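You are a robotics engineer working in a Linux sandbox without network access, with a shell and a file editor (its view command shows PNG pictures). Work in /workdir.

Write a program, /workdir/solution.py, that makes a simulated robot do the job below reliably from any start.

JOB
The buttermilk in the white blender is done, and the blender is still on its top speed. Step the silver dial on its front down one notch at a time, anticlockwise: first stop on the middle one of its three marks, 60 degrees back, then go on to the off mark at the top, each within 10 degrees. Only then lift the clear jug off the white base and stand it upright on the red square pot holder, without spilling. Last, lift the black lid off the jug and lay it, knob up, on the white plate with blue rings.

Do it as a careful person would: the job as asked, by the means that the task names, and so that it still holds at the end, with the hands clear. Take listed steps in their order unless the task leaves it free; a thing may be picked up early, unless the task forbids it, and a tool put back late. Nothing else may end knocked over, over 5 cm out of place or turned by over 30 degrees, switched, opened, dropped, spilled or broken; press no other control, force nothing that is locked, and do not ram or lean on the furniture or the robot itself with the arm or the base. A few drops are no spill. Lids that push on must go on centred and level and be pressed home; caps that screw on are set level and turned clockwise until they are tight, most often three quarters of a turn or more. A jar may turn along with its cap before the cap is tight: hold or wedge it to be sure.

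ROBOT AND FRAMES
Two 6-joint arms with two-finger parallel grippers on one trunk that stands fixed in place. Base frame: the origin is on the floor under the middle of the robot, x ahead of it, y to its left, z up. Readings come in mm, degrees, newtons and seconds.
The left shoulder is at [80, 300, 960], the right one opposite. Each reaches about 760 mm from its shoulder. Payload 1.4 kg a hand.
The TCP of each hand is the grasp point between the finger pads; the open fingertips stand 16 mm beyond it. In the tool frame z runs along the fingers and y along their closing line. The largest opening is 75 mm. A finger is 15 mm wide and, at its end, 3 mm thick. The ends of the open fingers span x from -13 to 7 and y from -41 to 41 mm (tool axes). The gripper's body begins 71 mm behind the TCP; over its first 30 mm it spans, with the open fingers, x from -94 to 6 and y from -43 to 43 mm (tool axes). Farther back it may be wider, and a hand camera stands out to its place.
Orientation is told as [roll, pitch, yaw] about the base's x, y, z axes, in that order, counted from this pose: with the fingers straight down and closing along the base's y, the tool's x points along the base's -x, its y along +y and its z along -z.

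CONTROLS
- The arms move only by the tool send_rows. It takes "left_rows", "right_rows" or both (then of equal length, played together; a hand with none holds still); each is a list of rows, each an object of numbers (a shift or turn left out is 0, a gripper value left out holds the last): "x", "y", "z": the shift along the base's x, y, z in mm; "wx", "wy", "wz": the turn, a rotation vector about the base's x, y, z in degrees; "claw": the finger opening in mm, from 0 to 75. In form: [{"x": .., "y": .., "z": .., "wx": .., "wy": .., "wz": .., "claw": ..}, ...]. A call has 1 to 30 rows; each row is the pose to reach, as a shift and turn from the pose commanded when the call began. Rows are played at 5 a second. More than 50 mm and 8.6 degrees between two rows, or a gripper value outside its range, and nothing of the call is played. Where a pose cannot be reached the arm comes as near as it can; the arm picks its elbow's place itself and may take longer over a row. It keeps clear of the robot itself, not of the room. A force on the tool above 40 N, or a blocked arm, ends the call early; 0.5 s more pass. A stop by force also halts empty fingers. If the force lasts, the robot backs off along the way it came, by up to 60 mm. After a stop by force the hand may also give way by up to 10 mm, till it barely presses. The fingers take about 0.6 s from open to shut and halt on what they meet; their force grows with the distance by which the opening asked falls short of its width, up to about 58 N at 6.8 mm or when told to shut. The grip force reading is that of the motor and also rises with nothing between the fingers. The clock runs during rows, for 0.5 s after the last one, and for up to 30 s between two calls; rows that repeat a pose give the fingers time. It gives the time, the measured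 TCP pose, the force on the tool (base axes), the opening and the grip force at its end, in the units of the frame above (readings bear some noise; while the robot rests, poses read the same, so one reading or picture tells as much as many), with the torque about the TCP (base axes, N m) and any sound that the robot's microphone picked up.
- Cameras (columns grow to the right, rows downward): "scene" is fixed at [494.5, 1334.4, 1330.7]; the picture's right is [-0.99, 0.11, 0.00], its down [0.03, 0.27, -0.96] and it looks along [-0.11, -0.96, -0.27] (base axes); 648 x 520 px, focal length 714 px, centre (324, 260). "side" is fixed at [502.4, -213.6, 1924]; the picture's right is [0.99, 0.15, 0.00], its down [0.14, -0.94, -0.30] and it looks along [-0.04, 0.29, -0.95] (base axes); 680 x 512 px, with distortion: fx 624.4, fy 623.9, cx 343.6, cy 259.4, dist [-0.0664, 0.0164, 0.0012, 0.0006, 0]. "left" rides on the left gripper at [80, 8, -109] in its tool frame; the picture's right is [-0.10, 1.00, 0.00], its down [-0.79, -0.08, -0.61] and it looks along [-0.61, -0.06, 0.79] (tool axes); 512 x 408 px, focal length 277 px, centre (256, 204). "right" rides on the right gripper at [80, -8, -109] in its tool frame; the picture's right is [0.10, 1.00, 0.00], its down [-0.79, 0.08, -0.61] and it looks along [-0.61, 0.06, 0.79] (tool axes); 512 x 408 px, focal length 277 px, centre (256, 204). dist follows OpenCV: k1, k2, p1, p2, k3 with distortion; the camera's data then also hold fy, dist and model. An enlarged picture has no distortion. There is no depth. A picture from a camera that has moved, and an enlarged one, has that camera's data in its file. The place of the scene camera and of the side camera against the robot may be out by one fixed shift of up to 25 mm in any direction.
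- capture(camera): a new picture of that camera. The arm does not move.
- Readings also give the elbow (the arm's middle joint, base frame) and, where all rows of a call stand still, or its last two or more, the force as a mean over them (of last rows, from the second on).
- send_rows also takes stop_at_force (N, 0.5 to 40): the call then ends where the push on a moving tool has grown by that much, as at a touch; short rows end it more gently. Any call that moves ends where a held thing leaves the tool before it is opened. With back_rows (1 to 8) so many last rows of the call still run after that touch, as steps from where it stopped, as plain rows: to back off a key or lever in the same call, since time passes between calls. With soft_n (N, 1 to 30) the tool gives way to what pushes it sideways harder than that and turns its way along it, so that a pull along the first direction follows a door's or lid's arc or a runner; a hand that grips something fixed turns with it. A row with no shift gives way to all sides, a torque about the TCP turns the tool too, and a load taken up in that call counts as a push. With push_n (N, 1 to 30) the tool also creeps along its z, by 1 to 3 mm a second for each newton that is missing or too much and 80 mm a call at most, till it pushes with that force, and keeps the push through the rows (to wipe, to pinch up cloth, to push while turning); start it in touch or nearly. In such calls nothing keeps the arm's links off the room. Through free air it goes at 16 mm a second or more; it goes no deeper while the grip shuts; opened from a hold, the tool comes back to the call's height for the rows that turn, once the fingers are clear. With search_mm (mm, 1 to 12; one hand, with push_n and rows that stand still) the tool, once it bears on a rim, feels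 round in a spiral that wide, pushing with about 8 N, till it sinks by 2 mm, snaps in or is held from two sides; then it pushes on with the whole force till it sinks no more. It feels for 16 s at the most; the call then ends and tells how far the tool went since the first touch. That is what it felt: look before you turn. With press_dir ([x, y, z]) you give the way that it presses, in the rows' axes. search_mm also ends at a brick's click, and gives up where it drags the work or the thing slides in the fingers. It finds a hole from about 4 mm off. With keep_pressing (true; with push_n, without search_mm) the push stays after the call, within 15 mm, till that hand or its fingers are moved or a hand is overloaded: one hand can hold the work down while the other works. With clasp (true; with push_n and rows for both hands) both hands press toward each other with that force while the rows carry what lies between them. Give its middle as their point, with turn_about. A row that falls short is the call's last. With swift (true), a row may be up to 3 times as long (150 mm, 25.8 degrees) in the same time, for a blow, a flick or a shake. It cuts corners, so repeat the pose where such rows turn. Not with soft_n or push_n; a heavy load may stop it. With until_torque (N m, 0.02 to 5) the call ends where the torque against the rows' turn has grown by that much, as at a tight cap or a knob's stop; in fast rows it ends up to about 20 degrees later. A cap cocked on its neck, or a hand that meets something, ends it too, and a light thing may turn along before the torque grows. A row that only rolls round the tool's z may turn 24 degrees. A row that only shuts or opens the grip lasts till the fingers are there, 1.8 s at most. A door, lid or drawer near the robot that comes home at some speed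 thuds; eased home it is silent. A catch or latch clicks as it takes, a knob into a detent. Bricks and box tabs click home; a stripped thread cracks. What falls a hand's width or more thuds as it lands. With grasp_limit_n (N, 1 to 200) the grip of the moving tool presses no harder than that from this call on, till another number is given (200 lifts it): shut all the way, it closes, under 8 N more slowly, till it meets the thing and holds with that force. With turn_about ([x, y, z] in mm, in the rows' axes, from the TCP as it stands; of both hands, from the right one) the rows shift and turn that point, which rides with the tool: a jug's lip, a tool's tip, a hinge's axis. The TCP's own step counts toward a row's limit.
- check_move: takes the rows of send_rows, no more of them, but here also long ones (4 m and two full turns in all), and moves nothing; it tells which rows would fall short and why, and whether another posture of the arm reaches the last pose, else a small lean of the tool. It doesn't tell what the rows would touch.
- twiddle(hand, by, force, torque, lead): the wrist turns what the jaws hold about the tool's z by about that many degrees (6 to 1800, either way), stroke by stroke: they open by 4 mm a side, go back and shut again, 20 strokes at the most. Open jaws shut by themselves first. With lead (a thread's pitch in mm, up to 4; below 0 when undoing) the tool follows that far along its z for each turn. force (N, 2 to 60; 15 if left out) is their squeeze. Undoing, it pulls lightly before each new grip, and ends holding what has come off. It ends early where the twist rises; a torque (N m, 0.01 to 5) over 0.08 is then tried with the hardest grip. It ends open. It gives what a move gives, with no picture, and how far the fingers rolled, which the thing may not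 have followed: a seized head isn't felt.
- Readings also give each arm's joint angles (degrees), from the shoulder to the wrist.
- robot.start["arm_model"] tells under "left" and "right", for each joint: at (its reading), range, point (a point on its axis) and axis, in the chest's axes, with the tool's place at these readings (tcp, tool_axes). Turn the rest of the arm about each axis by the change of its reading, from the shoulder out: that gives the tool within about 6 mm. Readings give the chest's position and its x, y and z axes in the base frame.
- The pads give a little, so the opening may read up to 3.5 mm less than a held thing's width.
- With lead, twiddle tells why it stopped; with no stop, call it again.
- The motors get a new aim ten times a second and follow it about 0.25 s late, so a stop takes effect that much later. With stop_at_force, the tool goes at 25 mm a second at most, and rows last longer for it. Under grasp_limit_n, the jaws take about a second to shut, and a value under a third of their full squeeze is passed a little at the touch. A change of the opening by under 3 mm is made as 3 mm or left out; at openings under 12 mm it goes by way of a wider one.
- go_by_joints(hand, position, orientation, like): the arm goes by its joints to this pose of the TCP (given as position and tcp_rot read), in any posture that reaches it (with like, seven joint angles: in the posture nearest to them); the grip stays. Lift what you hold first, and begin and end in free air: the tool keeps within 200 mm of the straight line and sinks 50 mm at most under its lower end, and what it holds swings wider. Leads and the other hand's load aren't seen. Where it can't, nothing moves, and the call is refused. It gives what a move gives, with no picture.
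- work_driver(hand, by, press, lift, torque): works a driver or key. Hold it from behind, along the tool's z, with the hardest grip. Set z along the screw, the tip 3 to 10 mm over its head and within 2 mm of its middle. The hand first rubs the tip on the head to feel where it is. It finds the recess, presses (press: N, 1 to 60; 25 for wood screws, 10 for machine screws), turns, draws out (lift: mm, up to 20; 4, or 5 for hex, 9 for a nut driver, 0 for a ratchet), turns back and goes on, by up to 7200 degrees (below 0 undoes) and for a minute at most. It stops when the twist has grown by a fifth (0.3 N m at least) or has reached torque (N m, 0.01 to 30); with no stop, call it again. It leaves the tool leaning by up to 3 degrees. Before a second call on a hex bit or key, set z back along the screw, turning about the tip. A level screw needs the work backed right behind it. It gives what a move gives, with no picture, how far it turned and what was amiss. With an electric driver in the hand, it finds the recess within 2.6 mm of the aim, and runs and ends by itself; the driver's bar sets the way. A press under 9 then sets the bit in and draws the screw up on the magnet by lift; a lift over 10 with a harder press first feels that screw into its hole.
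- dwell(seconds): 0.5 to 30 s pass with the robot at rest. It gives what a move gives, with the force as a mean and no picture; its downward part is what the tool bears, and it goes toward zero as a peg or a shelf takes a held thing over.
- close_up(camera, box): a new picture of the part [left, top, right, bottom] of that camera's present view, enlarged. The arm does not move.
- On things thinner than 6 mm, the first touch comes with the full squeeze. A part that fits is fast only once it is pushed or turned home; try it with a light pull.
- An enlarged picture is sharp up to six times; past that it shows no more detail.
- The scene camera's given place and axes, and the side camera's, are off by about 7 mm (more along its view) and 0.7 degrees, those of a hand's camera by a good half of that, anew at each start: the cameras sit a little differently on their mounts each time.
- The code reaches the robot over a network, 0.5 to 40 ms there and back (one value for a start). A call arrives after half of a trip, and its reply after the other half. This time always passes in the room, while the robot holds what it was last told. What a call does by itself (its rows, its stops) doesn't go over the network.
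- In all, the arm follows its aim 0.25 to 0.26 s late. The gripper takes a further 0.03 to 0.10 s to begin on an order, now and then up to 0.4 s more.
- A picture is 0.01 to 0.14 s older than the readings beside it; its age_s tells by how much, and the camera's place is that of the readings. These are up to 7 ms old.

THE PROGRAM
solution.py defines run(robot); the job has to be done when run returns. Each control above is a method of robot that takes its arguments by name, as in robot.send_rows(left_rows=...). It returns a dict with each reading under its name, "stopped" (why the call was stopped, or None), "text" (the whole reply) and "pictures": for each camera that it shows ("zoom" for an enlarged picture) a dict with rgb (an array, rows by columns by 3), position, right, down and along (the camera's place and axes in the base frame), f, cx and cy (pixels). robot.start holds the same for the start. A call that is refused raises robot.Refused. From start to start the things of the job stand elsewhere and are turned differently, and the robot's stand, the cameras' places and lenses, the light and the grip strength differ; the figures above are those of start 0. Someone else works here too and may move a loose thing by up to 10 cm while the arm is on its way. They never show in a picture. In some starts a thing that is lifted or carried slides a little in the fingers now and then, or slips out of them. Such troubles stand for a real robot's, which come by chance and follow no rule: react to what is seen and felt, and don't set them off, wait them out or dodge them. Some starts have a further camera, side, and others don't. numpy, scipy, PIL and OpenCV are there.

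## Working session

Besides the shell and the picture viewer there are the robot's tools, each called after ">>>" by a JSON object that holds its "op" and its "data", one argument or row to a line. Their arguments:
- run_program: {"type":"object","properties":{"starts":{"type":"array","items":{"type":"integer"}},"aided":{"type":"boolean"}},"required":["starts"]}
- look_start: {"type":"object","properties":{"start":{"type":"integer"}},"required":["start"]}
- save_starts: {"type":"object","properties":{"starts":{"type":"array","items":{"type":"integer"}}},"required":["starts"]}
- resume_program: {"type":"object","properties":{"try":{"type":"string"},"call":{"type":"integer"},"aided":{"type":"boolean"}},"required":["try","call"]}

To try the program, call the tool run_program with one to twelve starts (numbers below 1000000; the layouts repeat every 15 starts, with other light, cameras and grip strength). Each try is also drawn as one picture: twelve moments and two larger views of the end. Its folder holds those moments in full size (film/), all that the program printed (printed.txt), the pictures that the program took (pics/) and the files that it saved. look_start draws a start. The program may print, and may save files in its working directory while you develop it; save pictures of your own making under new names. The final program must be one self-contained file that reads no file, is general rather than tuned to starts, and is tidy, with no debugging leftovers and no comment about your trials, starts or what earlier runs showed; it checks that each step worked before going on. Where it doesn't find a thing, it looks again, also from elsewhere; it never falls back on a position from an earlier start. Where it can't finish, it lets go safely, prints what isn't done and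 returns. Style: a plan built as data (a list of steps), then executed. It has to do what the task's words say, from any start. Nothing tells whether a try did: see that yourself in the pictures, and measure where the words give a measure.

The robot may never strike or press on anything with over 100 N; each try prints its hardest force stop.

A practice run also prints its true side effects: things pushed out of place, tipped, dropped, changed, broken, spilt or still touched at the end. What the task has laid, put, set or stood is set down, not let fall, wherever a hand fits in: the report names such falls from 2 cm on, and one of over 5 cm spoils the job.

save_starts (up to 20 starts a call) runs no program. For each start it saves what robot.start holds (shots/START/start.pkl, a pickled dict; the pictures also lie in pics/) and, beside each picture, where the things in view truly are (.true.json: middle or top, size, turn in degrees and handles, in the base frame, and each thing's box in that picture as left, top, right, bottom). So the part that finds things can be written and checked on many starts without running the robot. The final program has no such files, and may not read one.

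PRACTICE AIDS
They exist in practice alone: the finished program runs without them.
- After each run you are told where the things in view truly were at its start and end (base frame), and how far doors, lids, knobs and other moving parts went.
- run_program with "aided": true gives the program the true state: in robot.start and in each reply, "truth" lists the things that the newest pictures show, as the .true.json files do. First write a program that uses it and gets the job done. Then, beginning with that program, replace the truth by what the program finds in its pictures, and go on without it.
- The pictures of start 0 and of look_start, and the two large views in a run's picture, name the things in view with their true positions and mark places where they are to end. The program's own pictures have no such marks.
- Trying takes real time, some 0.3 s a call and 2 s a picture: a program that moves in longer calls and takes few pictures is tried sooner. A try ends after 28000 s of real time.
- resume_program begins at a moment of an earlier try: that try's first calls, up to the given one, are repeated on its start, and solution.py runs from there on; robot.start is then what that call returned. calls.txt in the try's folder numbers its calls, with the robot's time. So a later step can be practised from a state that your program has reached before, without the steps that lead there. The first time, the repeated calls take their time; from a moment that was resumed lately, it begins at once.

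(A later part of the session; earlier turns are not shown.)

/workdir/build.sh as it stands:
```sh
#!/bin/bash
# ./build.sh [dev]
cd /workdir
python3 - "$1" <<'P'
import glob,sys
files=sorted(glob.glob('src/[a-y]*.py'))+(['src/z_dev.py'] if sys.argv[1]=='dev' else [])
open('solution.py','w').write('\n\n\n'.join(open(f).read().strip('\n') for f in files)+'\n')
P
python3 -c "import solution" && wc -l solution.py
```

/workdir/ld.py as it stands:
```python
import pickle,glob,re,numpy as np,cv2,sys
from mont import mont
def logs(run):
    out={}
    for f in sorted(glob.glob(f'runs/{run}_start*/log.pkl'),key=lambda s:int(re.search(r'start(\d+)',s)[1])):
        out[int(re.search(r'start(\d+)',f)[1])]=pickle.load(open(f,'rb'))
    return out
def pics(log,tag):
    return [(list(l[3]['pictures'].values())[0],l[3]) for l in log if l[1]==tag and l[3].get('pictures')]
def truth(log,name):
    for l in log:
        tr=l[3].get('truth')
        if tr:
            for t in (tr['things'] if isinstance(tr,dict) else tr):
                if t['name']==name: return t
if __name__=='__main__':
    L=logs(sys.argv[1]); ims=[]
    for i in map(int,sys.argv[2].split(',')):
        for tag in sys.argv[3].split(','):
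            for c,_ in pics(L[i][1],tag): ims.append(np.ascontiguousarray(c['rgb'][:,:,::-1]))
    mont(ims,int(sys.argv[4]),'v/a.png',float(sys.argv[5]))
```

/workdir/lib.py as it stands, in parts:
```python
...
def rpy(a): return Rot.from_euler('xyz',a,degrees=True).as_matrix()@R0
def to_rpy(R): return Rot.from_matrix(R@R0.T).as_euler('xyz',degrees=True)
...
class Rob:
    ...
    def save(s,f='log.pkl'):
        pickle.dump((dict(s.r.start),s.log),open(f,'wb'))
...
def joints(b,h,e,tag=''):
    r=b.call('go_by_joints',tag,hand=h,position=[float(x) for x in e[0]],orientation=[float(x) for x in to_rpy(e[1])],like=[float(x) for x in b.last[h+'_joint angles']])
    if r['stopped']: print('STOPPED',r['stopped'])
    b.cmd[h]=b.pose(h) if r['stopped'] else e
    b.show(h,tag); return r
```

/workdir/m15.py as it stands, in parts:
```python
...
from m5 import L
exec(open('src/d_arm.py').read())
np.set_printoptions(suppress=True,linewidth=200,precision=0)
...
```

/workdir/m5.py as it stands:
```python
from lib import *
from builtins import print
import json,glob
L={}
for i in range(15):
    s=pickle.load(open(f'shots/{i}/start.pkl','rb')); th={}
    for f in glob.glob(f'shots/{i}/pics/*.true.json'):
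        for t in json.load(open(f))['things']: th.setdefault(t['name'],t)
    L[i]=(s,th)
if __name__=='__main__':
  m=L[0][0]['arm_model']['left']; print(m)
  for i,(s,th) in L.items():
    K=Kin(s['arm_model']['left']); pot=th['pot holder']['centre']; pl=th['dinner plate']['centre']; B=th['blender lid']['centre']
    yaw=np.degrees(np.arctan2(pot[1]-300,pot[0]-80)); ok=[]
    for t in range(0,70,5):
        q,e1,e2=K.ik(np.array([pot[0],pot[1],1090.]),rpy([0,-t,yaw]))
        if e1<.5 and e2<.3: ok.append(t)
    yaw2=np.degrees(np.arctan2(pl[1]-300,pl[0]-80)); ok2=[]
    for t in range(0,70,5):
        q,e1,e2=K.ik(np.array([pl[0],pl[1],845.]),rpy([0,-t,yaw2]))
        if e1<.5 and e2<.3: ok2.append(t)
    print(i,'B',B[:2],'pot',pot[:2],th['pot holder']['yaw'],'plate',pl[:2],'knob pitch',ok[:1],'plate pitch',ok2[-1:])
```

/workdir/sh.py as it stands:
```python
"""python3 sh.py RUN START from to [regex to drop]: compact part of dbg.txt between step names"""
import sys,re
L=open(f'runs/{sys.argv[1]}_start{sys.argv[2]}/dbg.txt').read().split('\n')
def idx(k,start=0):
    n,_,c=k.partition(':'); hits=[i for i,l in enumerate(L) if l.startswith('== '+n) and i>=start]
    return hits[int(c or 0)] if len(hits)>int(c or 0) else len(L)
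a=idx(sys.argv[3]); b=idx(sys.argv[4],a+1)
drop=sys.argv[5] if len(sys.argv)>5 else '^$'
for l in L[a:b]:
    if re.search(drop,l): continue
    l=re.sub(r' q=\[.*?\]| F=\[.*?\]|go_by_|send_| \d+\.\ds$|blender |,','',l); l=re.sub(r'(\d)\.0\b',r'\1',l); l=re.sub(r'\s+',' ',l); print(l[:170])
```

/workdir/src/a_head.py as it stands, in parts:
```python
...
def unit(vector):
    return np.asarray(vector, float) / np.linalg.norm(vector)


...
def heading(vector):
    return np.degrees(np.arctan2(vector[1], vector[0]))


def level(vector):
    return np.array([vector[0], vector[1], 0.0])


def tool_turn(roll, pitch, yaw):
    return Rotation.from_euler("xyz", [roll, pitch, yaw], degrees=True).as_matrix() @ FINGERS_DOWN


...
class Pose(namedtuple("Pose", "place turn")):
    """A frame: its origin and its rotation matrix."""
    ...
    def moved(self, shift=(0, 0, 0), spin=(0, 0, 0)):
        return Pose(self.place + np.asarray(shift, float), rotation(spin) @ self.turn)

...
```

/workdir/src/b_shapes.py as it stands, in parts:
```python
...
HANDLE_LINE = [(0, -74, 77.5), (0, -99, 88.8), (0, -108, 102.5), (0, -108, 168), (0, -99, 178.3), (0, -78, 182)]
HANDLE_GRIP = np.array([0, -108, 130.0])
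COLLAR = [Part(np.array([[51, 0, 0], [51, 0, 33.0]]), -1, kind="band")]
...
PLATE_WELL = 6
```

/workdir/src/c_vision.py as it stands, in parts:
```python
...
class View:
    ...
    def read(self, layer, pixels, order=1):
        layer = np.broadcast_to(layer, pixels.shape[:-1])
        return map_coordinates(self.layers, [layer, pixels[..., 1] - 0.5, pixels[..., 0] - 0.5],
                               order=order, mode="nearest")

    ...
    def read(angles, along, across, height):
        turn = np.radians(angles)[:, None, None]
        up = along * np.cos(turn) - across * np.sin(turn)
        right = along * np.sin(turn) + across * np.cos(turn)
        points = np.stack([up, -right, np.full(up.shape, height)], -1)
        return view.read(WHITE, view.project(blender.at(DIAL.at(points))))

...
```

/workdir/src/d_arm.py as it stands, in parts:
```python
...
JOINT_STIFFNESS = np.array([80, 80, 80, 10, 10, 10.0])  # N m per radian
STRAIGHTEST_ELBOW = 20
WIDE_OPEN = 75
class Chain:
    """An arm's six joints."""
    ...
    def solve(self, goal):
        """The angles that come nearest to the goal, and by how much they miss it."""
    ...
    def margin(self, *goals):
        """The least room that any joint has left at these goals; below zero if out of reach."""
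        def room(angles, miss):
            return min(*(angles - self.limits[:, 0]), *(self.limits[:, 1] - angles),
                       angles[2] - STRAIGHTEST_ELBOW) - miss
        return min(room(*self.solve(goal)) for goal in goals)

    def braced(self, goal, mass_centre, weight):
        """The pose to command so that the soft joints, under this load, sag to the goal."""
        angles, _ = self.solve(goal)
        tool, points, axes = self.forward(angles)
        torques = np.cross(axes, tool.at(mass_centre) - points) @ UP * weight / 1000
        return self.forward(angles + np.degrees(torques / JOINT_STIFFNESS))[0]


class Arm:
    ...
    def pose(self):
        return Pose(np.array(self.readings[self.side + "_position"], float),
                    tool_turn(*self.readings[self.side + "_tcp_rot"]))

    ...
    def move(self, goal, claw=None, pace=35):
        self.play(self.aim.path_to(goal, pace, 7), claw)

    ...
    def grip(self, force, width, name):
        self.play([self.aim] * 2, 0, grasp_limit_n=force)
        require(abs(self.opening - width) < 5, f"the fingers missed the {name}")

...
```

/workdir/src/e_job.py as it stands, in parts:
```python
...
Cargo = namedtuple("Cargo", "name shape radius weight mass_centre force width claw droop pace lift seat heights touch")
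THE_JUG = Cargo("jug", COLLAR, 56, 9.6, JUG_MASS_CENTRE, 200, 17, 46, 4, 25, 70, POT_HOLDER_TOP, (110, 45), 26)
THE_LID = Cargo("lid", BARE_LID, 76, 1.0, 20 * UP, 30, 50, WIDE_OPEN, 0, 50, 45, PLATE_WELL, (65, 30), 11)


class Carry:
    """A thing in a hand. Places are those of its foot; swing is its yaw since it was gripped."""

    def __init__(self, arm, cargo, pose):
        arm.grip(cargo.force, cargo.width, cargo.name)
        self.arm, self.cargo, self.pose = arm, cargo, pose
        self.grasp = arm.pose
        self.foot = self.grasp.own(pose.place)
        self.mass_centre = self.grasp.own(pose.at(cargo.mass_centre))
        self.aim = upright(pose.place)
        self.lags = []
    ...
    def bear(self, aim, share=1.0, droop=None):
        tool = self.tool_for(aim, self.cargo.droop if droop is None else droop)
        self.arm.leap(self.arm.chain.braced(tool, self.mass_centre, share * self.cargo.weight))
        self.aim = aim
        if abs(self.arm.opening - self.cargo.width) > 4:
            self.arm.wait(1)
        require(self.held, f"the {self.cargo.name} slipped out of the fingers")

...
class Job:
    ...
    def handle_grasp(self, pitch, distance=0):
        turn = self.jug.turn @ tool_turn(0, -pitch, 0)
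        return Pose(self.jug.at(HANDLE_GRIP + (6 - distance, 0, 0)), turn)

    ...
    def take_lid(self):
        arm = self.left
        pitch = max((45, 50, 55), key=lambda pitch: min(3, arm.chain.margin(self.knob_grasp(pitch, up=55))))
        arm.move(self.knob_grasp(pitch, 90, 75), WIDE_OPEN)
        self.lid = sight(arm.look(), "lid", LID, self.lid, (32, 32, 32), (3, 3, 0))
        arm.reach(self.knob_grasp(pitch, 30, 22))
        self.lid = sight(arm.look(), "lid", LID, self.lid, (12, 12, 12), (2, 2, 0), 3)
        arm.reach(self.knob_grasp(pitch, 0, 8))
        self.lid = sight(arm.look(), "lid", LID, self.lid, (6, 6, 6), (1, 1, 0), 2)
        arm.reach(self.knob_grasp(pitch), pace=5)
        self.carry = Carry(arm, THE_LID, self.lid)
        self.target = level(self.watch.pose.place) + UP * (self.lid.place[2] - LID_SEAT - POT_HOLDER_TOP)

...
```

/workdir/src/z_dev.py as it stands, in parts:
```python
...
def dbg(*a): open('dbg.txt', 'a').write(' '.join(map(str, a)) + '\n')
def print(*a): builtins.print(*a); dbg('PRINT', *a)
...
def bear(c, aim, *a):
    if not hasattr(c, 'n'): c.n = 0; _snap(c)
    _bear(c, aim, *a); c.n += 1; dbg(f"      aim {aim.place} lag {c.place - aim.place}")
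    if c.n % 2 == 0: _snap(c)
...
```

View /workdir/v/a.png

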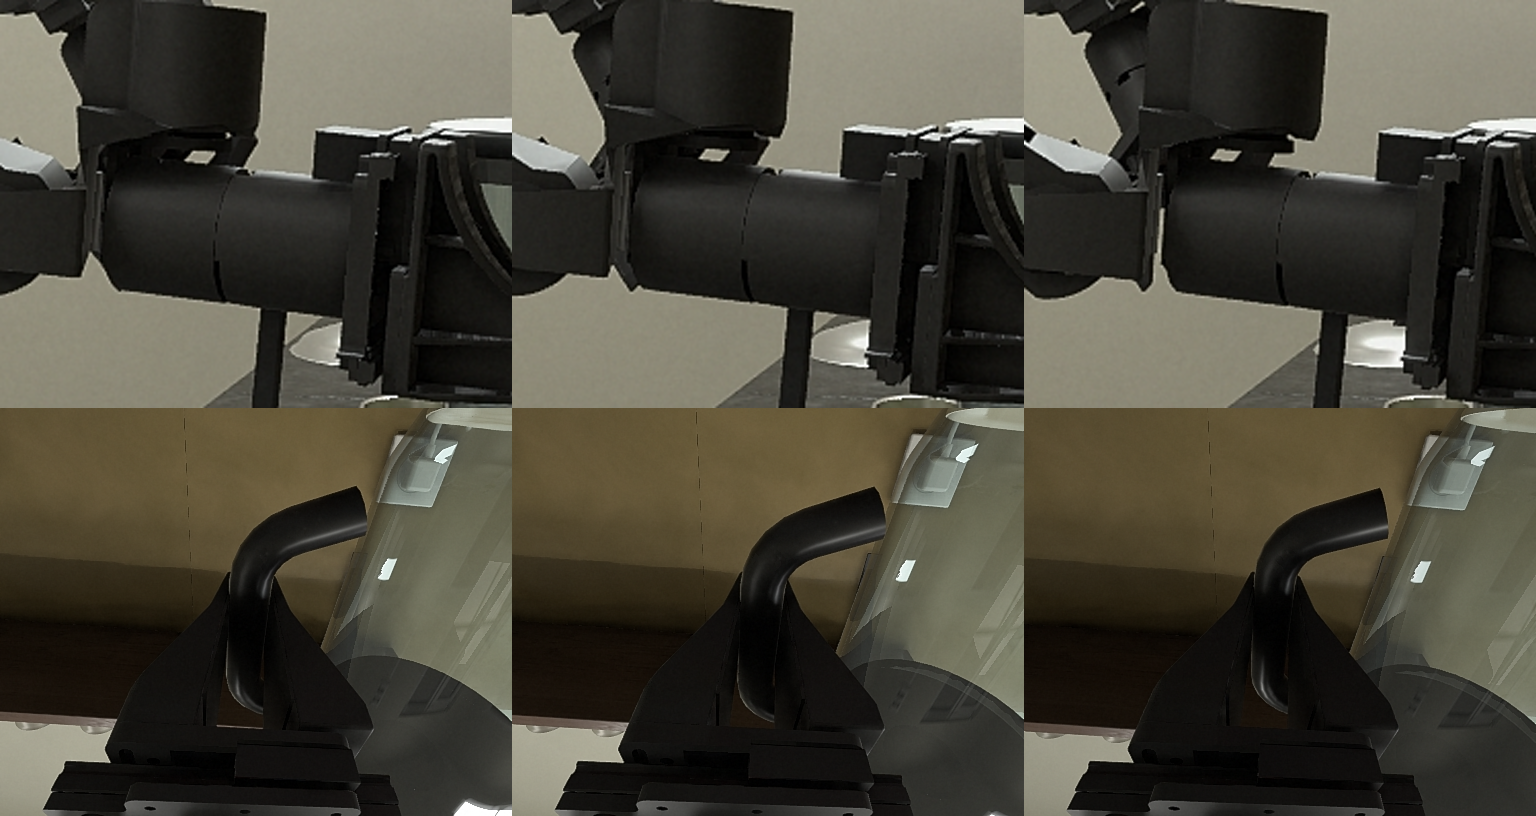

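```bash
cd /workdir && python3 sh.py 016 10 check_placed recover 'TRUE (jug|blender jug|pot|mixer)|aim' | head -70
```

```text
== check_placed jug
[121] t=114.9 close_up left
 TRUE lid [529 170 1023] tilt 1 yaw -76 z [1001 1045] [[529 169 1036]]
 TRUE dinner plate [319 403 812] tilt 0 yaw -177 z [800 824] 
 fit COLLAR 0.90 at [547.6 179.8 841.8] moved [-3.7 11.7 -8.2] rot [ 4.2 -6.6 0.1]
 fit POT_HOLDER 0.97 at [552.2 167.9 838. ] moved [-0.5 -0.6 -0.1] rot [ 2. -6.7 -1. ]
== rest right
[122] t=118.4 rows right p=[340.4 -319.7 1110.4] r=[-0.2 -30.3 -0.1] w=74.6 g=0
== watch_over plate
[123] t=119.6 joints right p=[303.5 -27.3 1084.8] r=[-0.7 -45.8 85.6] w=74.6 g=0.2
[124] t=120.7 dwell 
[125] t=120.7 capture right
 TRUE lid [529 170 1023] tilt 1 yaw -76 z [1001 1045] [[529 169 1036]]
 TRUE dinner plate [319 403 812] tilt 0 yaw -177 z [800 824] 
 fit TIPS 1.00 at [ 305.6 -37.9 1085.1] moved [ 2.5 -10.9 0.4] rot [-7.2 3.4 7.9]
 fit PLATE 1.00 at [315.5 424.9 831.9] moved rot [ 3.3 -1.2 0. ]
[126] t=123.6 joints right p=[296.5 -24.8 1094.6] r=[1 -51.7 87.4] w=74.6 g=0
[127] t=124.6 dwell 
[128] t=124.6 close_up right
 TRUE lid [529 170 1023] tilt 1 yaw -76 z [1001 1045] [[529 169 1036]]
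 TRUE dinner plate [319 403 812] tilt 0 yaw -177 z [800 824] 
 fit PLATE 1.00 at [318.8 425.2 831.9] moved [ 3.3 0.3 -0. ] rot [ 3.1 -1.3 -0. ]
== take_lid
[129] t=126.7 rows left p=[431.8 198.9 1154.5] r=[-0.2 -45.6 -15.8] w=75 g=0.2
[130] t=126.7 capture left
 TRUE lid [529 170 1023] tilt 1 yaw -76 z [1001 1045] [[529 169 1036]]
 TRUE dinner plate [319 403 812] tilt 0 yaw -177 z [800 824] 
 fit TIPS 1.00 at [ 426.9 201.2 1155.2] moved [-4.9 2.3 0.7] rot [-3.3 -0.8 4.3]
 fit LID 0.60 at [ 522.1 172.2 1041.3] moved [-2.8 -0.9 7.9] rot [ 1. -2. 0.]
[131] t=128.7 rows left p=[484.7 183.7 1112.1] r=[1.7 -46.5 -17.1] w=75 g=0
[132] t=129.6 rows left p=[485.1 181.3 1102.5] r=[2.3 -45.9 -17.7] w=75 g=0.1
[133] t=130.3 rows left p=[484.8 181.1 1101.4] r=[2.5 -45.8 -17.9] w=75 g=0.1
[134] t=131 rows left p=[484.7 180.7 1105.1] r=[2.5 -46.5 -17.9] w=75 g=0.1
[135] t=131 capture left
 TRUE lid [529 170 1023] tilt 1 yaw -76 z [1001 1045] [[529 169 1036]]
 TRUE dinner plate [319 403 812] tilt 0 yaw -177 z [800 824] 
 fit LID 1.00 at [ 532.5 164.5 1027.8] moved [ 10.3 -7.7 -13.5] rot [ 1.5 -5.3 -0. ]
[136] t=132.6 rows left p=[518.1 166.3 1094.2] r=[4.1 -51.4 -19.6] w=75 g=0.1
[137] t=133.4 rows left p=[521.8 165 1079.2] r=[4.3 -49.6 -20] w=75 g=0
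[138] t=133.4 capture left
 TRUE lid [529 170 1023] tilt 1 yaw -76 z [1001 1045] [[529 169 1036]]
 TRUE dinner plate [319 403 812] tilt 0 yaw -177 z [800 824] 
 fit LID 0.96 at [ 530.6 165. 1023.5] moved [-1.9 0.4 -4.3] rot [ 1.6 -5.2 -0. ]
[139] t=134.9 rows left p=[521.8 165.2 1065.3] r=[4.7 -48.8 -20.1] w=75 g=0.1
[140] t=135.7 rows left p=[522 165.1 1065.7] r=[4.7 -49 -20.1] w=75 g=0.1
[141] t=136.4 rows left p=[519.3 165.1 1066.1] r=[5 -49.3 -20.3] w=75 g=0
[142] t=137.2 rows left p=[519.4 165.5 1066.2] r=[4.5 -49.4 -20.2] w=75 g=0.2
[143] t=139.1 rows left p=[519.1 165.6 1066.9] r=[4.5 -49.4 -20.2] w=51 g=30.2
== lift
[144] t=139.9 joints left p=[519.2 165.7 1066.6] r=[4.5 -49.4 -20.2] w=51 g=30.6 foot=[ 530.7 165.1 1023.2]
[145] t=140.6 joints left p=[519 165.2 1066.6] r=[4.6 -49.3 -20.3] w=51 g=30.2 foot=[ 530.5 164.6 1023.2]
[146] t=141.5 joints left p=[518.2 165.3 1115.4] r=[4.7 -50.2 -20.4] w=51 g=30.8 foot=[ 530.3 164.5 1072.2]
[147] t=142.6 joints left p=[489.4 199.6 1109.2] r=[4.4 -48.9 -15] w=50.9 g=30.6 foot=[ 500.5 200. 1065.7]
[148] t=143.5 joints left p=[458.6 236.7 1110.3] r=[4.9 -48.9 -9.6] w=50.9 g=29.8 foot=[ 469.7 238.5 1066.8]
[149] t=144.3 joints left p=[430 271.8 1111] r=[4.7 -49.4 -3.8] w=50.9 g=30.2 foot=[ 441.2 274.6 1067.6]
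[150] t=145.1 joints left p=[402.3 307.7 1111.4] r=[4.4 -49.6 1.9] w=50.9 g=29.6 foot=[ 413.4 311.4 1068. ]
[151] t=145.9 joints left p=[372 344.4 1110.9] r=[4.7 -49.6 7.9] w=50.9 g=30.3 foot=[ 382.6 349.4 1067.5]
[152] t=146.8 joints left p=[342.8 381.8 1112.4] r=[4.6 -50.2 13.9] w=50.9 g=29.9 foot=[ 353.3 387.9 1069.1]
[153] t=147.7 joints left p=[312.6 418.4 1111.9] r=[4.9 -50.3 19.4] w=50.9 g=30 foot=[ 322.4 425.7 1068.7]
== set_down
[154] t=147.7 close_up right
 TRUE lid [325 412 1068] tilt 1 yaw -36 z [1048 1089] [[325 412 1082]]
 TRUE dinner plate [319 403 812] tilt 0 yaw -177 z [800 824] 
 fit PLATE 1.00 at [318.2 425.1 831.9] moved [-0.6 -0.1 -0. ] rot [ 3.1 -1.3 -0. ]
[155] t=148.8 joints left p=[310.7 418.9 1065.5] r=[4.6 -49.3 19.8] w=50.9 g=30.5 foot=[ 319.8 425.8 1022.1]
[156] t=149.6 joints left p=[310.6 419.2 1021.6] r=[4.6 -49.4 19.8] w=50.9 g=30 foot=[319.8 426.2 978.2]
[157] t=150.5 joints left p=[310.6 419.2 980.6] r=[4.6 -50 19.7] w=50.9 g=30.5 foot=[320.2 426.3 937.3]
[158] t=151.4 joints left p=[310.7 418.9 935.6] r=[4.6 -49.9 19.6] w=50.9 g=30.5 foot=[320.3 426. 892.3]
[159] t=152.4 dwell 
[160] t=152.4 close_up right
```

```bash
cd /workdir && python3 sh.py 016 10 set_down:1 zzz 'TRUE (jug|blender jug|pot|mixer|dinner)|aim' | tail -n +6 | head -50; python3 fv.py 016 10 130,135,138,BARE_LID 3 1.0
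```

```text
[156] t=149.6 joints left p=[310.6 419.2 1021.6] r=[4.6 -49.4 19.8] w=50.9 g=30 foot=[319.8 426.2 978.2]
[157] t=150.5 joints left p=[310.6 419.2 980.6] r=[4.6 -50 19.7] w=50.9 g=30.5 foot=[320.2 426.3 937.3]
[158] t=151.4 joints left p=[310.7 418.9 935.6] r=[4.6 -49.9 19.6] w=50.9 g=30.5 foot=[320.3 426. 892.3]
[159] t=152.4 dwell 
[160] t=152.4 close_up right
 TRUE lid [323 412 892] tilt 0 yaw -36 z [871 912] [[323 412 905]]
 fit BARE_LID 0.50 at [320.6 438.2 899.1] moved [ 2.7 16.3 -6.4] rot [ 1.2 -0.7 -0. ]
PRINT Trouble: the lid is not where it was expected.
== recover
[161] t=153.7 joints left p=[310.4 418.4 973.6] r=[4.6 -49.4 19.6] w=50.9 g=30.1 foot=[319.6 425.3 930.2]
[162] t=154.6 joints left p=[310.8 418.5 1016.7] r=[4.5 -49.1 19.7] w=50.9 g=30.6 foot=[319.8 425.3 973.2]
[163] t=155.4 joints left p=[310 418.3 1065.8] r=[4.6 -50 19.7] w=50.9 g=30.5 foot=[ 319.6 425.4 1022.5]
[164] t=156.3 joints left p=[309.9 418.1 1109.9] r=[4.6 -49.9 19.7] w=50.9 g=30.3 foot=[ 319.5 425.2 1066.6]
[165] t=157.4 joints left p=[309.9 418.2 1109.8] r=[4.6 -49.8 19.7] w=50.9 g=30.1 foot=[ 319.4 425.3 1066.5]
[166] t=158.2 joints left p=[310.3 418.8 1066.1] r=[4.6 -49.3 19.8] w=50.9 g=30 foot=[ 319.4 425.7 1022.7]
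[167] t=159.1 joints left p=[310.8 419.2 1020.1] r=[4.6 -49.4 19.7] w=50.9 g=30.4 foot=[320. 426.2 976.7]
[168] t=160 joints left p=[310.9 418.4 976.4] r=[4.7 -50 19.5] w=50.9 g=30.4 foot=[320.5 425.5 933.1]
[169] t=160.9 joints left p=[310.6 419.1 929.6] r=[4.6 -49.9 19.6] w=50.9 g=29.9 foot=[320.2 426.2 886.3]
[170] t=161.6 joints left p=[311.4 418.8 926.4] r=[4.7 -49.9 19.5] w=50.9 g=29.7 foot=[321. 425.9 883.1]
[171] t=162.4 joints left p=[310.7 418.6 922] r=[4.6 -49.8 19.5] w=50.9 g=30 foot=[320.2 425.6 878.7]
[172] t=163.2 joints left p=[310.6 418.9 918.3] r=[4.6 -49.8 19.6] w=50.9 g=29.6 foot=[320.1 425.9 875. ]
[173] t=163.9 joints left p=[310.7 418.7 915] r=[4.6 -49.9 19.6] w=50.9 g=30.4 foot=[320.3 425.8 871.7]
[174] t=164.7 joints left p=[311.1 419.1 910.7] r=[4.6 -49.8 19.5] w=50.9 g=29.9 foot=[320.6 426.1 867.4]
[175] t=165.4 joints left p=[310.5 419.2 907.5] r=[4.6 -49.8 19.6] w=50.9 g=30.1 foot=[320. 426.2 864.2]
[176] t=166.2 joints left p=[311 419.3 903.7] r=[4.6 -49.9 19.5] w=50.9 g=30.5 foot=[320.6 426.3 860.4]
[177] t=166.9 joints left p=[310.6 419 899.3] r=[4.6 -49.8 19.6] w=50.9 g=30.3 foot=[320.1 426. 856. ]
[178] t=167.7 joints left p=[310.8 418.8 896.3] r=[4.7 -49.9 19.5] w=50.9 g=29.7 foot=[320.4 425.9 853. ]
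[179] t=168.5 joints left p=[311.1 419 892.4] r=[4.6 -49.9 19.5] w=50.9 g=30.5 foot=[320.7 426. 849.1]
[180] t=169.2 joints left p=[310.5 419.1 888.9] r=[4.6 -49.8 19.5] w=50.9 g=29.9 foot=[320. 426.1 845.6]
[181] t=170 joints left p=[310.7 419.1 885.3] r=[4.6 -49.8 19.5] w=50.9 g=29.7 foot=[320.2 426.1 842. ]
[182] t=170.8 joints left p=[311.3 419.1 882.2] r=[4.7 -49.9 19.5] w=50.9 g=30.3 foot=[320.9 426.2 838.9]
[183] t=171.5 joints left p=[311 419.2 878.2] r=[4.6 -49.9 19.5] w=50.9 g=30.2 foot=[320.6 426.2 834.9]
[184] t=172.3 joints left p=[311 419.5 874.6] r=[4.7 -49.9 19.6] w=50.9 g=29.9 foot=[320.6 426.6 831.3]
[185] t=173 joints left p=[311.4 419.6 870.5] r=[4.7 -49.9 19.5] w=50.9 g=30.9 foot=[321. 426.7 827.2]
[186] t=173.8 joints left p=[311.2 419.4 866.7] r=[4.6 -49.9 19.5] w=50.9 g=30.3 foot=[320.8 426.4 823.4]
[187] t=174.6 joints left p=[314.4 420.3 866.8] r=[4.7 -50.8 19.5] w=50.9 g=30.4 foot=[324.6 427.6 823.7]
[188] t=175.3 joints left p=[316.4 422 866.8] r=[4.8 -51.5 19.5] w=50.9 g=30.4 foot=[327.1 429.6 823.8]
PRINT Trouble while drawing back: the left arm refused: it found no way there; nothing moved.
== rest right
[189] t=178.5 rows right p=[339.6 -318.8 1109.8] r=[0.1 -30.3 0.7] w=74.6 g=0
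== watch_over plate
[190] t=179.7 joints right p=[302.8 -27 1084.3] r=[-0.4 -45.6 85.2] w=74.6 g=0.1
[191] t=180.8 dwell 
[192] t=180.8 capture right
 TRUE lid [331 414 823] tilt 1 yaw -36 z [803 843] [[331 414 837]]
 fit TIPS 1.00 at [ 304.9 -37.9 1084.6] moved [ 2.4 -11.1 0.5] rot [-7.3 3.4 8.1]
 fit PLATE 0.94 at [314.9 425.8 831.6] moved rot [ 3.4 -1.2 -0. ]
[193] t=183.4 joints right p=[296.2 -25.1 1093.8] r=[1.2 -51.5 87.3] w=74.6 g=0.1
[194] t=184.4 dwell 
[195] t=184.4 close_up right
```

View /workdir/v/a.png

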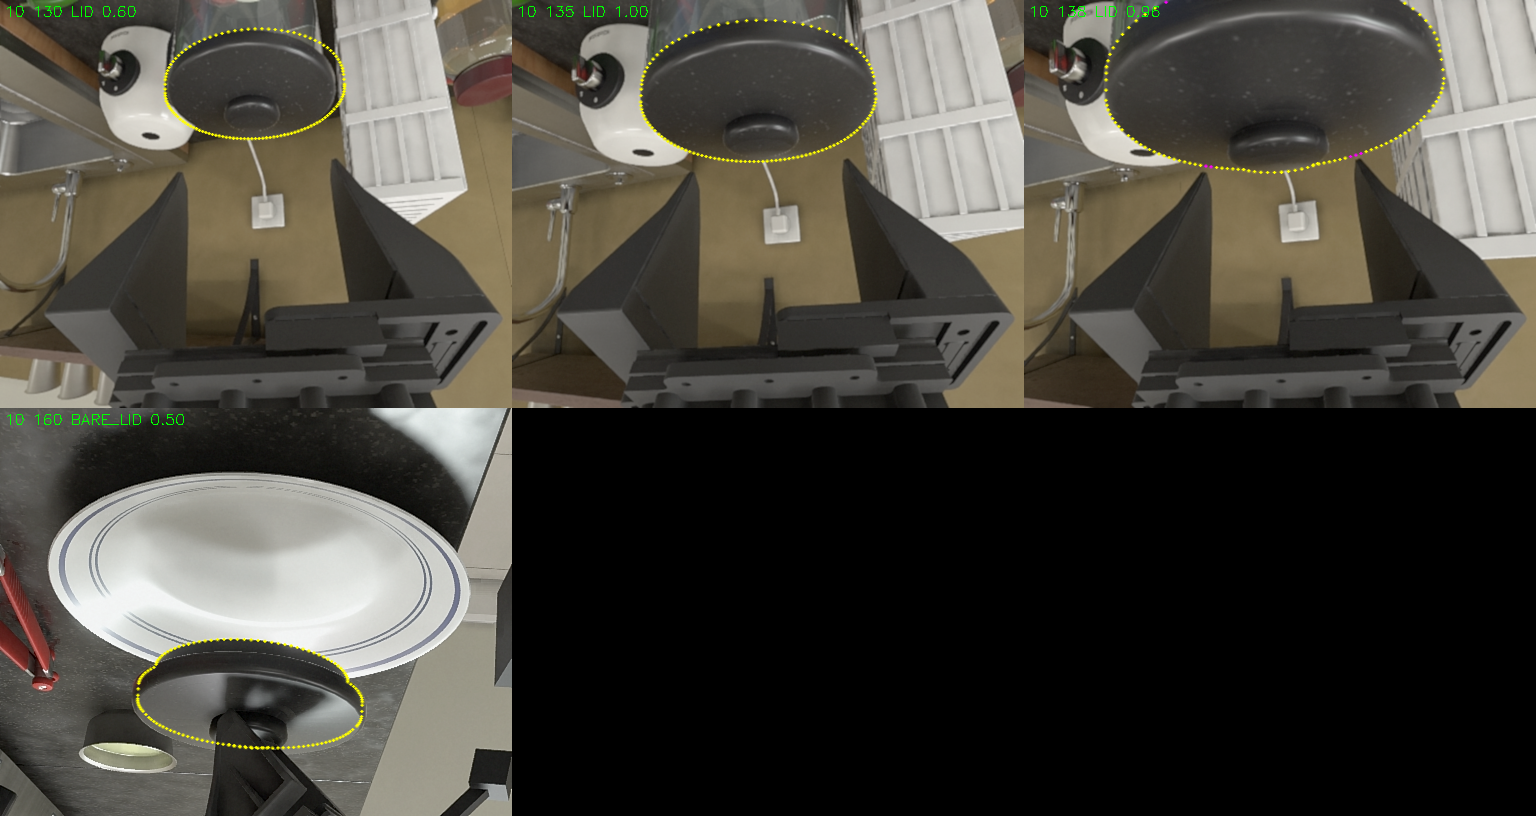

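```bash
cd /workdir && cat mk.sh; sed -n '186,192p' runs/016_start10/calls.txt | cut -c1-250; cat > e15.py <<'E'
def run(robot):
    b=Rob(robot); h='left'; b.show=lambda *a:None
    p0,R=b.pose(h); print('start',p0,to_rpy(R),b.last['left_joint angles'])
    R=rpy([4.6,-49.9,19.5])
    def leap(p,R,tag):
        try:
            joints(b,h,(np.array(p,float),R)); print(tag,'ok',b.pose(h)[0],b.last['left_joint angles'],b.last['left_grip_width'])
        except robot.Refused as e: print(tag,'REFUSED',e)
    for dz in (-8,-12,-16,-24): leap([311,419.4,866.7+dz],R,f'held dz {dz}')
    leap([311,419.4,868],R,'back')
    b.grip(h,75,hold=2)
    leap([311,419.4,930],R,'up')
    # empty hand, over the bare counter
    leap([311,200,1000],R,'away')
    for z in (880,860,845,830,815): leap([330,200,z],R,f'empty z {z}')
    leap([311,200,1000],R,'away')
    b.save()
E
./mk.sh e15.py
```

```text
#!/bin/bash
cat lib.py "$1" > solution.py
186 173.8 s go_by_joints
187 174.6 s go_by_joints
188 175.3 s go_by_joints
189 178.5 s send_rows
190 179.7 s go_by_joints
191 180.8 s dwell
192 180.8 s capture
```

>>> {"op": "resume_program", "data": {
  "try": "016_start10",
  "call": 186,
  "aided": true
}}

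```text
start 10: the program ran to its end; ended at 184 s after 14 calls; force stops 0; side effects: none; picture: runs/018_start10/film.png
truly, at the start (base frame, mm): mixer grinder speed dial middle [577.0, -60.0, 885.0], turned to 120.0 degrees (shut 0.0, open 120.0); blender jug middle [670.0, -85.0, 1053.0], turned -90.0 degrees; pot holder middle [521.0, 151.0, 806.0], turned 91.0 degrees; blender lid middle [670.0, -60.0, 1162.0], turned -90.0 degrees; dinner plate middle [319.0, 403.0, 812.0], turned -177.0 degrees; tongs middle [515.0, 425.0, 815.0], turned -87.0 degrees; chilli middle [450.0, -100.0, 810.0], turned -80.0 degrees; chilli middle [485.0, -100.0, 810.0], turned -88.0 degrees; chilli middle [520.0, -100.0, 810.0], turned -96.0 degrees; oil spoon middle [565.0, 500.0, 807.0], turned 82.0 degrees; dish cloth middle [303.0, -3.0, 801.0], its own corners [[224.0, 82.0, 801.0], [219.0, -77.0, 801.0], [378.0, -84.0, 801.0], [383.0, 75.0, 801.0]], 100% lying open; lid middle [722.0, 437.0, 940.0], turned -72.0 degrees; wooden spatula middle [687.0, 506.0, 869.0], turned -178.0 degrees; mixer grinder middle [670.0, -60.0, 875.0], turned -90.0 degrees; kitchen scale tare button middle [694.0, 90.0, 819.0], slid to -0.0 (shut 0.0, open 2.0); steel oil bowl middle [688.0, 534.0, 831.0], turned -90.0 degrees
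truly, at the end (base frame, mm): mixer grinder speed dial middle [577.0, -60.0, 885.0], turned to 0.3 degrees (shut 0.0, open 120.0); blender jug middle [532.0, 144.0, 913.0], turned -75.0 degrees; pot holder middle [524.0, 154.0, 806.0], turned 91.0 degrees; blender lid middle [324.0, 411.0, 822.0], turned -36.0 degrees; dinner plate middle [319.0, 403.0, 812.0], turned -177.0 degrees; dish cloth middle [303.0, -3.0, 801.0], its own corners [[224.0, 82.0, 801.0], [219.0, -77.0, 801.0], [378.0, -84.0, 801.0], [383.0, 75.0, 801.0]], 100% lying open; chilli middle [450.0, -100.0, 810.0], turned -80.0 degrees; tongs middle [515.0, 425.0, 815.0], turned -87.0 degrees; chilli middle [485.0, -100.0, 810.0], turned -88.0 degrees; chilli middle [520.0, -100.0, 810.0], turned -96.0 degrees; mixer grinder drive middle [670.0, -60.0, 946.0], turned to 108888.7 degrees (shut 0.0, open 180.0); kitchen scale tare button middle [694.0, 90.0, 819.0], slid to -0.0 (shut 0.0, open 2.0); mixer grinder middle [670.0, -60.0, 875.0], turned -90.0 degrees; oil spoon middle [565.0, 500.0, 807.0], turned 82.0 degrees
truly, parts that move: mixer grinder speed dial turns from 0 (shut) to 120 (open) degrees: 120 at the start, 0.3 to 120 on the way, 0.3 at the end; kitchen scale tare button slides from 0 (shut) to 2 (open) mm: -0 at the start, -0 to -0 on the way, -0 at the end; spice rack drawer slides from 0 (shut) to 70 (open) mm: 0 at the start, 0 to 0 on the way, 0 at the end; mixer grinder drive turns from 0 (shut) to 180 (open) degrees: 108889 at the start, 108889 to 108889 on the way, 108889 at the end
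```

```bash
cd /workdir && cat runs/018_start10/dbg.txt | cut -c1-220
```

```text
start [311.7 419.3 866.7] [  4.6 -49.9  19.5] [-24.3, -22.5, 0.0, 162.5, -10.1, 90.9, -3.1]
held dz -8 ok [316.  421.  866.1] [-24.4, -21.3, 0.0, 163.2, -13.5, 90.8, -3.0] 50.9
held dz -12 REFUSED it found no way there; nothing moved
held dz -16 REFUSED it found no way there; nothing moved
held dz -24 REFUSED it found no way there; nothing moved
back ok [311.5 419.4 867.1] [-24.4, -22.8, 0.0, 163.0, -10.7, 90.8, -3.0] 50.9
up ok [310.5 418.  926.6] [-24.3, -32.2, 0.0, 151.6, 10.9, 90.9, -2.9] 74.9
away ok [308.7 197.1 993.6] [42.2, -18.0, 0.0, 123.5, 51.2, 134.5, 54.5] 74.9
empty z 880 ok [332.6 196.9 885. ] [38.9, -7.6, 0.0, 142.8, 16.8, 133.9, 49.8] 74.9
empty z 860 ok [331.  198.9 863.4] [38.8, -4.4, 0.0, 145.8, 11.1, 133.9, 49.7] 74.9
empty z 845 ok [331.1 198.6 848.4] [38.9, -1.4, 0.0, 147.5, 6.5, 133.9, 49.7] 74.9
empty z 830 ok [331.4 198.9 833.1] [38.8, 1.9, 0.0, 149.1, 1.4, 133.9, 49.7] 74.9
empty z 815 ok [331.9 198.4 829.9] [39.3, 2.7, 0.0, 150.0, -0.9, 134.7, 49.1] 74.2
away ok [311.1 200.9 998.1] [41.6, -18.9, 0.0, 123.6, 50.4, 135.0, 52.7] 74.9
```

```bash
cd /workdir && ./build.sh dev >/dev/null && cat dv.py | head -40; python3 - <<'P'
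from dv import *
from m5 import L
s=L[10][0]
print(s['arm_model']['left']['range'])
chest=Pose(np.array(s['chest position']),np.transpose(s['chest axes']))
ch=Chain(s['arm_model']['left'],chest)
print(ch.points)
for i,(s,th) in L.items():
    pl=np.array(th['dinner plate']['centre']); pot=np.array(th['pot holder']['centre'])
    yaw=heading(pl-ch.points[1]); out=[]
    for pitch in (30,40,50):
      for d in (-40,0,40):
        t=Pose(np.array([pl[0],pl[1],835.]),tool_turn(0,-pitch,yaw+d)); t=t.moved(-10*unit(level(t.turn[:,2])))
        q,m=ch.solve(t); out.append(f'{q[2]:.0f}/{ch.margin(t):.0f}')
    yaw=heading(pot-ch.points[1])
    k=[f'{ch.margin(Pose(np.array([pot[0],pot[1],1090.]),tool_turn(0,-p,yaw))):.0f}' for p in (30,35,40,45,50,55)]
    print(i,pl[:2],' '.join(out),'| knob+50',pot[:2],' '.join(k))
P
```

```text
import glob
for _f in sorted(glob.glob('src/[a-c]*.py')): exec(open(_f).read())
from ld import *
def toolpose(r,h): return Pose(np.array(r[h+'_position'],float),tool_turn(*r[h+'_tcp_rot']))
def views(st,log,tag,lens=None,mask=True):
    out=[]; last=dict(st)
    for name,t,kw,r in log:
        if 'left_position' in r or 'right_position' in r: last.update(r)
        if t==tag and r.get('pictures'):
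            h=kw['camera']; pic=list(r['pictures'].values())[0]
            ln=lens[h] if lens else Lens(st['pictures'][h],toolpose(st,h))
            v=View(pic,toolpose(last,h),ln,last[h+'_grip_width'] if mask else None); v.rgb=pic['rgb']; v.reply=r; v.hand=h; v.pic=pic; out.append(v)
    return out
def draw(v,items,s=1.5,gamma=.75,mask=False):
    im=cv2.resize((255*(v.rgb[:,:,::-1]/255.)**gamma).astype(np.uint8),None,fx=s,fy=s,interpolation=cv2.INTER_CUBIC)
    for shape,pose in items:
        e=outline(v,shape,pose,4); P=pose.at(e.points); sh=v.shows(P)
        for p,k in zip(v.project(P),sh): cv2.circle(im,tuple(np.int32(np.clip(p,-999,3000)*s*16-8)),16,(0,255,255) if k else (255,0,255),-1,cv2.LINE_AA,4)
    if mask:
        cs,_=cv2.findContours(v.hidden.astype(np.uint8),cv2.RETR_LIST,cv2.CHAIN_APPROX_SIMPLE); cv2.polylines(im,[np.int32(c*s) for c in cs],True,(0,255,0),1)
    return im
def lenses(st,log):
    out={}
    for h in ('left','right'):
        tool=toolpose(st,h); ln=Lens(st['pictures'][h],tool); pic=dict(st['pictures'][h]); ims=[pic['rgb']]; last=dict(st)
        for name,t,kw,r in log:
            if 'left_position' in r: last.update(r)
            if name=='capture' and kw['camera']==h and last[h+'_grip_width']>74.5 and len(ims)<5: ims.append(r['pictures'][h]['rgb'])
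        pic['rgb']=np.max(ims,0); w=View(pic,tool,ln,None); sh=fingertips(75)
        b=locate(w,sh,[tool],(10,10,10),(0,0,0),2); ln.error=-tool.own(b.pose.place); out[h]=ln
    return out
[[-148.0, 173.0], [-88.0, 118.0], [0.0, 0.0], [2.0, 175.0], [-88.0, 88.0], [2.0, 178.0], [-118.0, 118.0]]Traceback (most recent call last):
  File "<stdin>", line 6, in <module>
NameError: name 'Chain' is not defined
```

```bash
cd /workdir && sed -i 's/\[a-c\]\*/[a-e]*/' dv.py && python3 - <<'P'
from dv import *
from m5 import L
s=L[10][0]
chest=Pose(np.array(s['chest position']),np.transpose(s['chest axes']))
ch=Chain(s['arm_model']['left'],chest)
print(ch.points)
for i,(s,th) in L.items():
    pl=np.array(th['dinner plate']['centre']); pot=np.array(th['pot holder']['centre'])
    yaw=heading(pl-ch.points[1]); out=[]
    for pitch in (30,40,50):
      for d in (-40,0,40):
        t=Pose(np.array([pl[0],pl[1],835.]),tool_turn(0,-pitch,yaw+d)); t=t.moved(-10*unit(level(t.turn[:,2])))
        q,m=ch.solve(t); out.append(f'{q[2]:.0f}/{ch.margin(t):.0f}')
    yaw=heading(pot-ch.points[1])
    k=[f'{ch.margin(Pose(np.array([pot[0],pot[1],1090.]),tool_turn(0,-p,yaw))):.0f}' for p in (30,35,40,45,50,55)]
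    print(i,pl[:2],' '.join(out),'| knob+50',pot[:2],' '.join(k))
P
```

```text
[[  60.   300.   919.2]
 [  80.   299.9  960.1]
 [ 197.7  299.2 1196.4]
 [ 440.2  297.8 1127.2]
 [ 480.3  297.6 1053.5]
 [ 441.1  298.  1017.9]]
0 [320. 349.] 146/29 152/23 146/29 153/22 162/13 152/23 159/16 171/4 157/18 | knob+50 [480. 100.] 5 19 30 39 49 57
1 [357. 383.] 137/38 143/32 136/39 144/31 153/22 143/32 151/24 163/12 150/25 | knob+50 [530. 150.] -27 9 26 37 47 56
2 [384. 348.] 132/43 138/36 132/43 140/35 149/26 139/36 147/28 159/16 146/29 | knob+50 [620. 142.] -75 -56 -47 -31 -2 27
3 [302. 303.] 150/25 156/19 150/25 156/19 166/9 156/19 162/13 175/-1 161/14 | knob+50 [509.  65.] -15 -9 22 35 46 56
4 [390. 260.] 131/44 137/38 131/44 138/37 148/27 139/36 145/30 158/17 146/29 | knob+50 [530.  21.] -37 -23 -8 12 31 44
5 [370. 422.] 131/44 137/38 130/44 139/36 148/27 138/37 146/29 158/17 144/31 | knob+50 [530. 100.] -31 -11 19 35 45 55
6 [331. 369.] 143/32 149/26 142/33 150/25 159/16 149/26 156/19 169/6 155/20 | knob+50 [512. 119.] -13 14 27 38 47 57
7 [310. 386.] 146/29 152/23 145/30 153/22 162/13 152/23 159/16 171/4 157/18 | knob+50 [547. 127.] -36 -9 14 32 45 55
8 [300. 396.] 148/27 153/22 146/29 154/21 163/12 152/23 160/15 172/3 158/17 | knob+50 [480. 150.] 11 22 31 40 49 58
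9 [313. 403.] 145/30 150/25 144/31 151/24 160/15 150/25 158/17 170/5 156/19 | knob+50 [508. 133.] -12 16 28 38 48 57
10 [319. 403.] 143/32 149/26 142/32 150/25 159/16 149/26 157/18 169/6 155/20 | knob+50 [521. 151.] -12 15 27 38 48 57
11 [334. 324.] 144/31 150/25 144/31 150/25 160/15 150/25 157/18 169/6 156/19 | knob+50 [480. 100.] 5 19 30 39 49 57
12 [309. 328.] 149/26 154/21 148/27 155/20 164/11 154/21 161/14 174/1 160/15 | knob+50 [479.  63.] -12 16 28 38 48 57
13 [318. 343.] 147/28 152/23 146/29 153/22 162/13 152/23 159/16 172/3 158/17 | knob+50 [480. 100.] 5 19 30 39 49 57
14 [319. 387.] 144/31 150/25 144/31 151/24 160/15 150/25 158/17 170/5 156/19 | knob+50 [472. 119.] 10 21 31 40 49 58
```

```bash
cd /workdir && python3 - <<'P'
import re
def sub(f,a,b,n=1):
    s=open(f).read(); assert s.count(a)>=1,(f,a); open(f,'w').write(s.replace(a,b) if n==0 else s.replace(a,b,n))
sub('src/b_shapes.py','HANDLE_GRIP = np.array([0, -108, 130.0])','HANDLE_GRIP = np.array([0, -108, 113.0])')
sub('src/d_arm.py','STRAIGHTEST_ELBOW = 20','USEFUL_ELBOW = (20, 162)')
sub('src/d_arm.py','angles[2] - STRAIGHTEST_ELBOW) - miss','angles[2] - USEFUL_ELBOW[0], USEFUL_ELBOW[1] - angles[2]) - miss')
e='src/e_job.py'
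sub(e,'200, 17, 46, 4, 25, 70','200, 17, 46, 2, 25, 70')
sub(e,'0, 50, 45, PLATE_WELL, (65, 30), 11)','0, 200, 45, PLATE_WELL, (25,), 9)')
sub(e,'''        self.arm.leap(self.arm.chain.braced(tool, self.mass_centre, share * self.cargo.weight))
''','''        move = self.arm.leap if self.cargo.weight > HEAVY else self.arm.move
        move(self.arm.chain.braced(tool, self.mass_centre, share * self.cargo.weight))
''')
sub(e,'''

class Carry:''','''
HEAVY = 4


class Carry:''')
sub(e,'(6 - distance, 0, 0)','(4 - distance, 0, 0)')
sub(e,'pitch = max((45, 50, 55), key=lambda pitch: min(3, arm','pitch = max((35, 40, 45, 50, 55), key=lambda pitch: min(8, arm')
sub('src/z_dev.py',"dbg(f\"      aim","dbg(f\"      aim")
P
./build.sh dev
```

```text
974 solution.py
```

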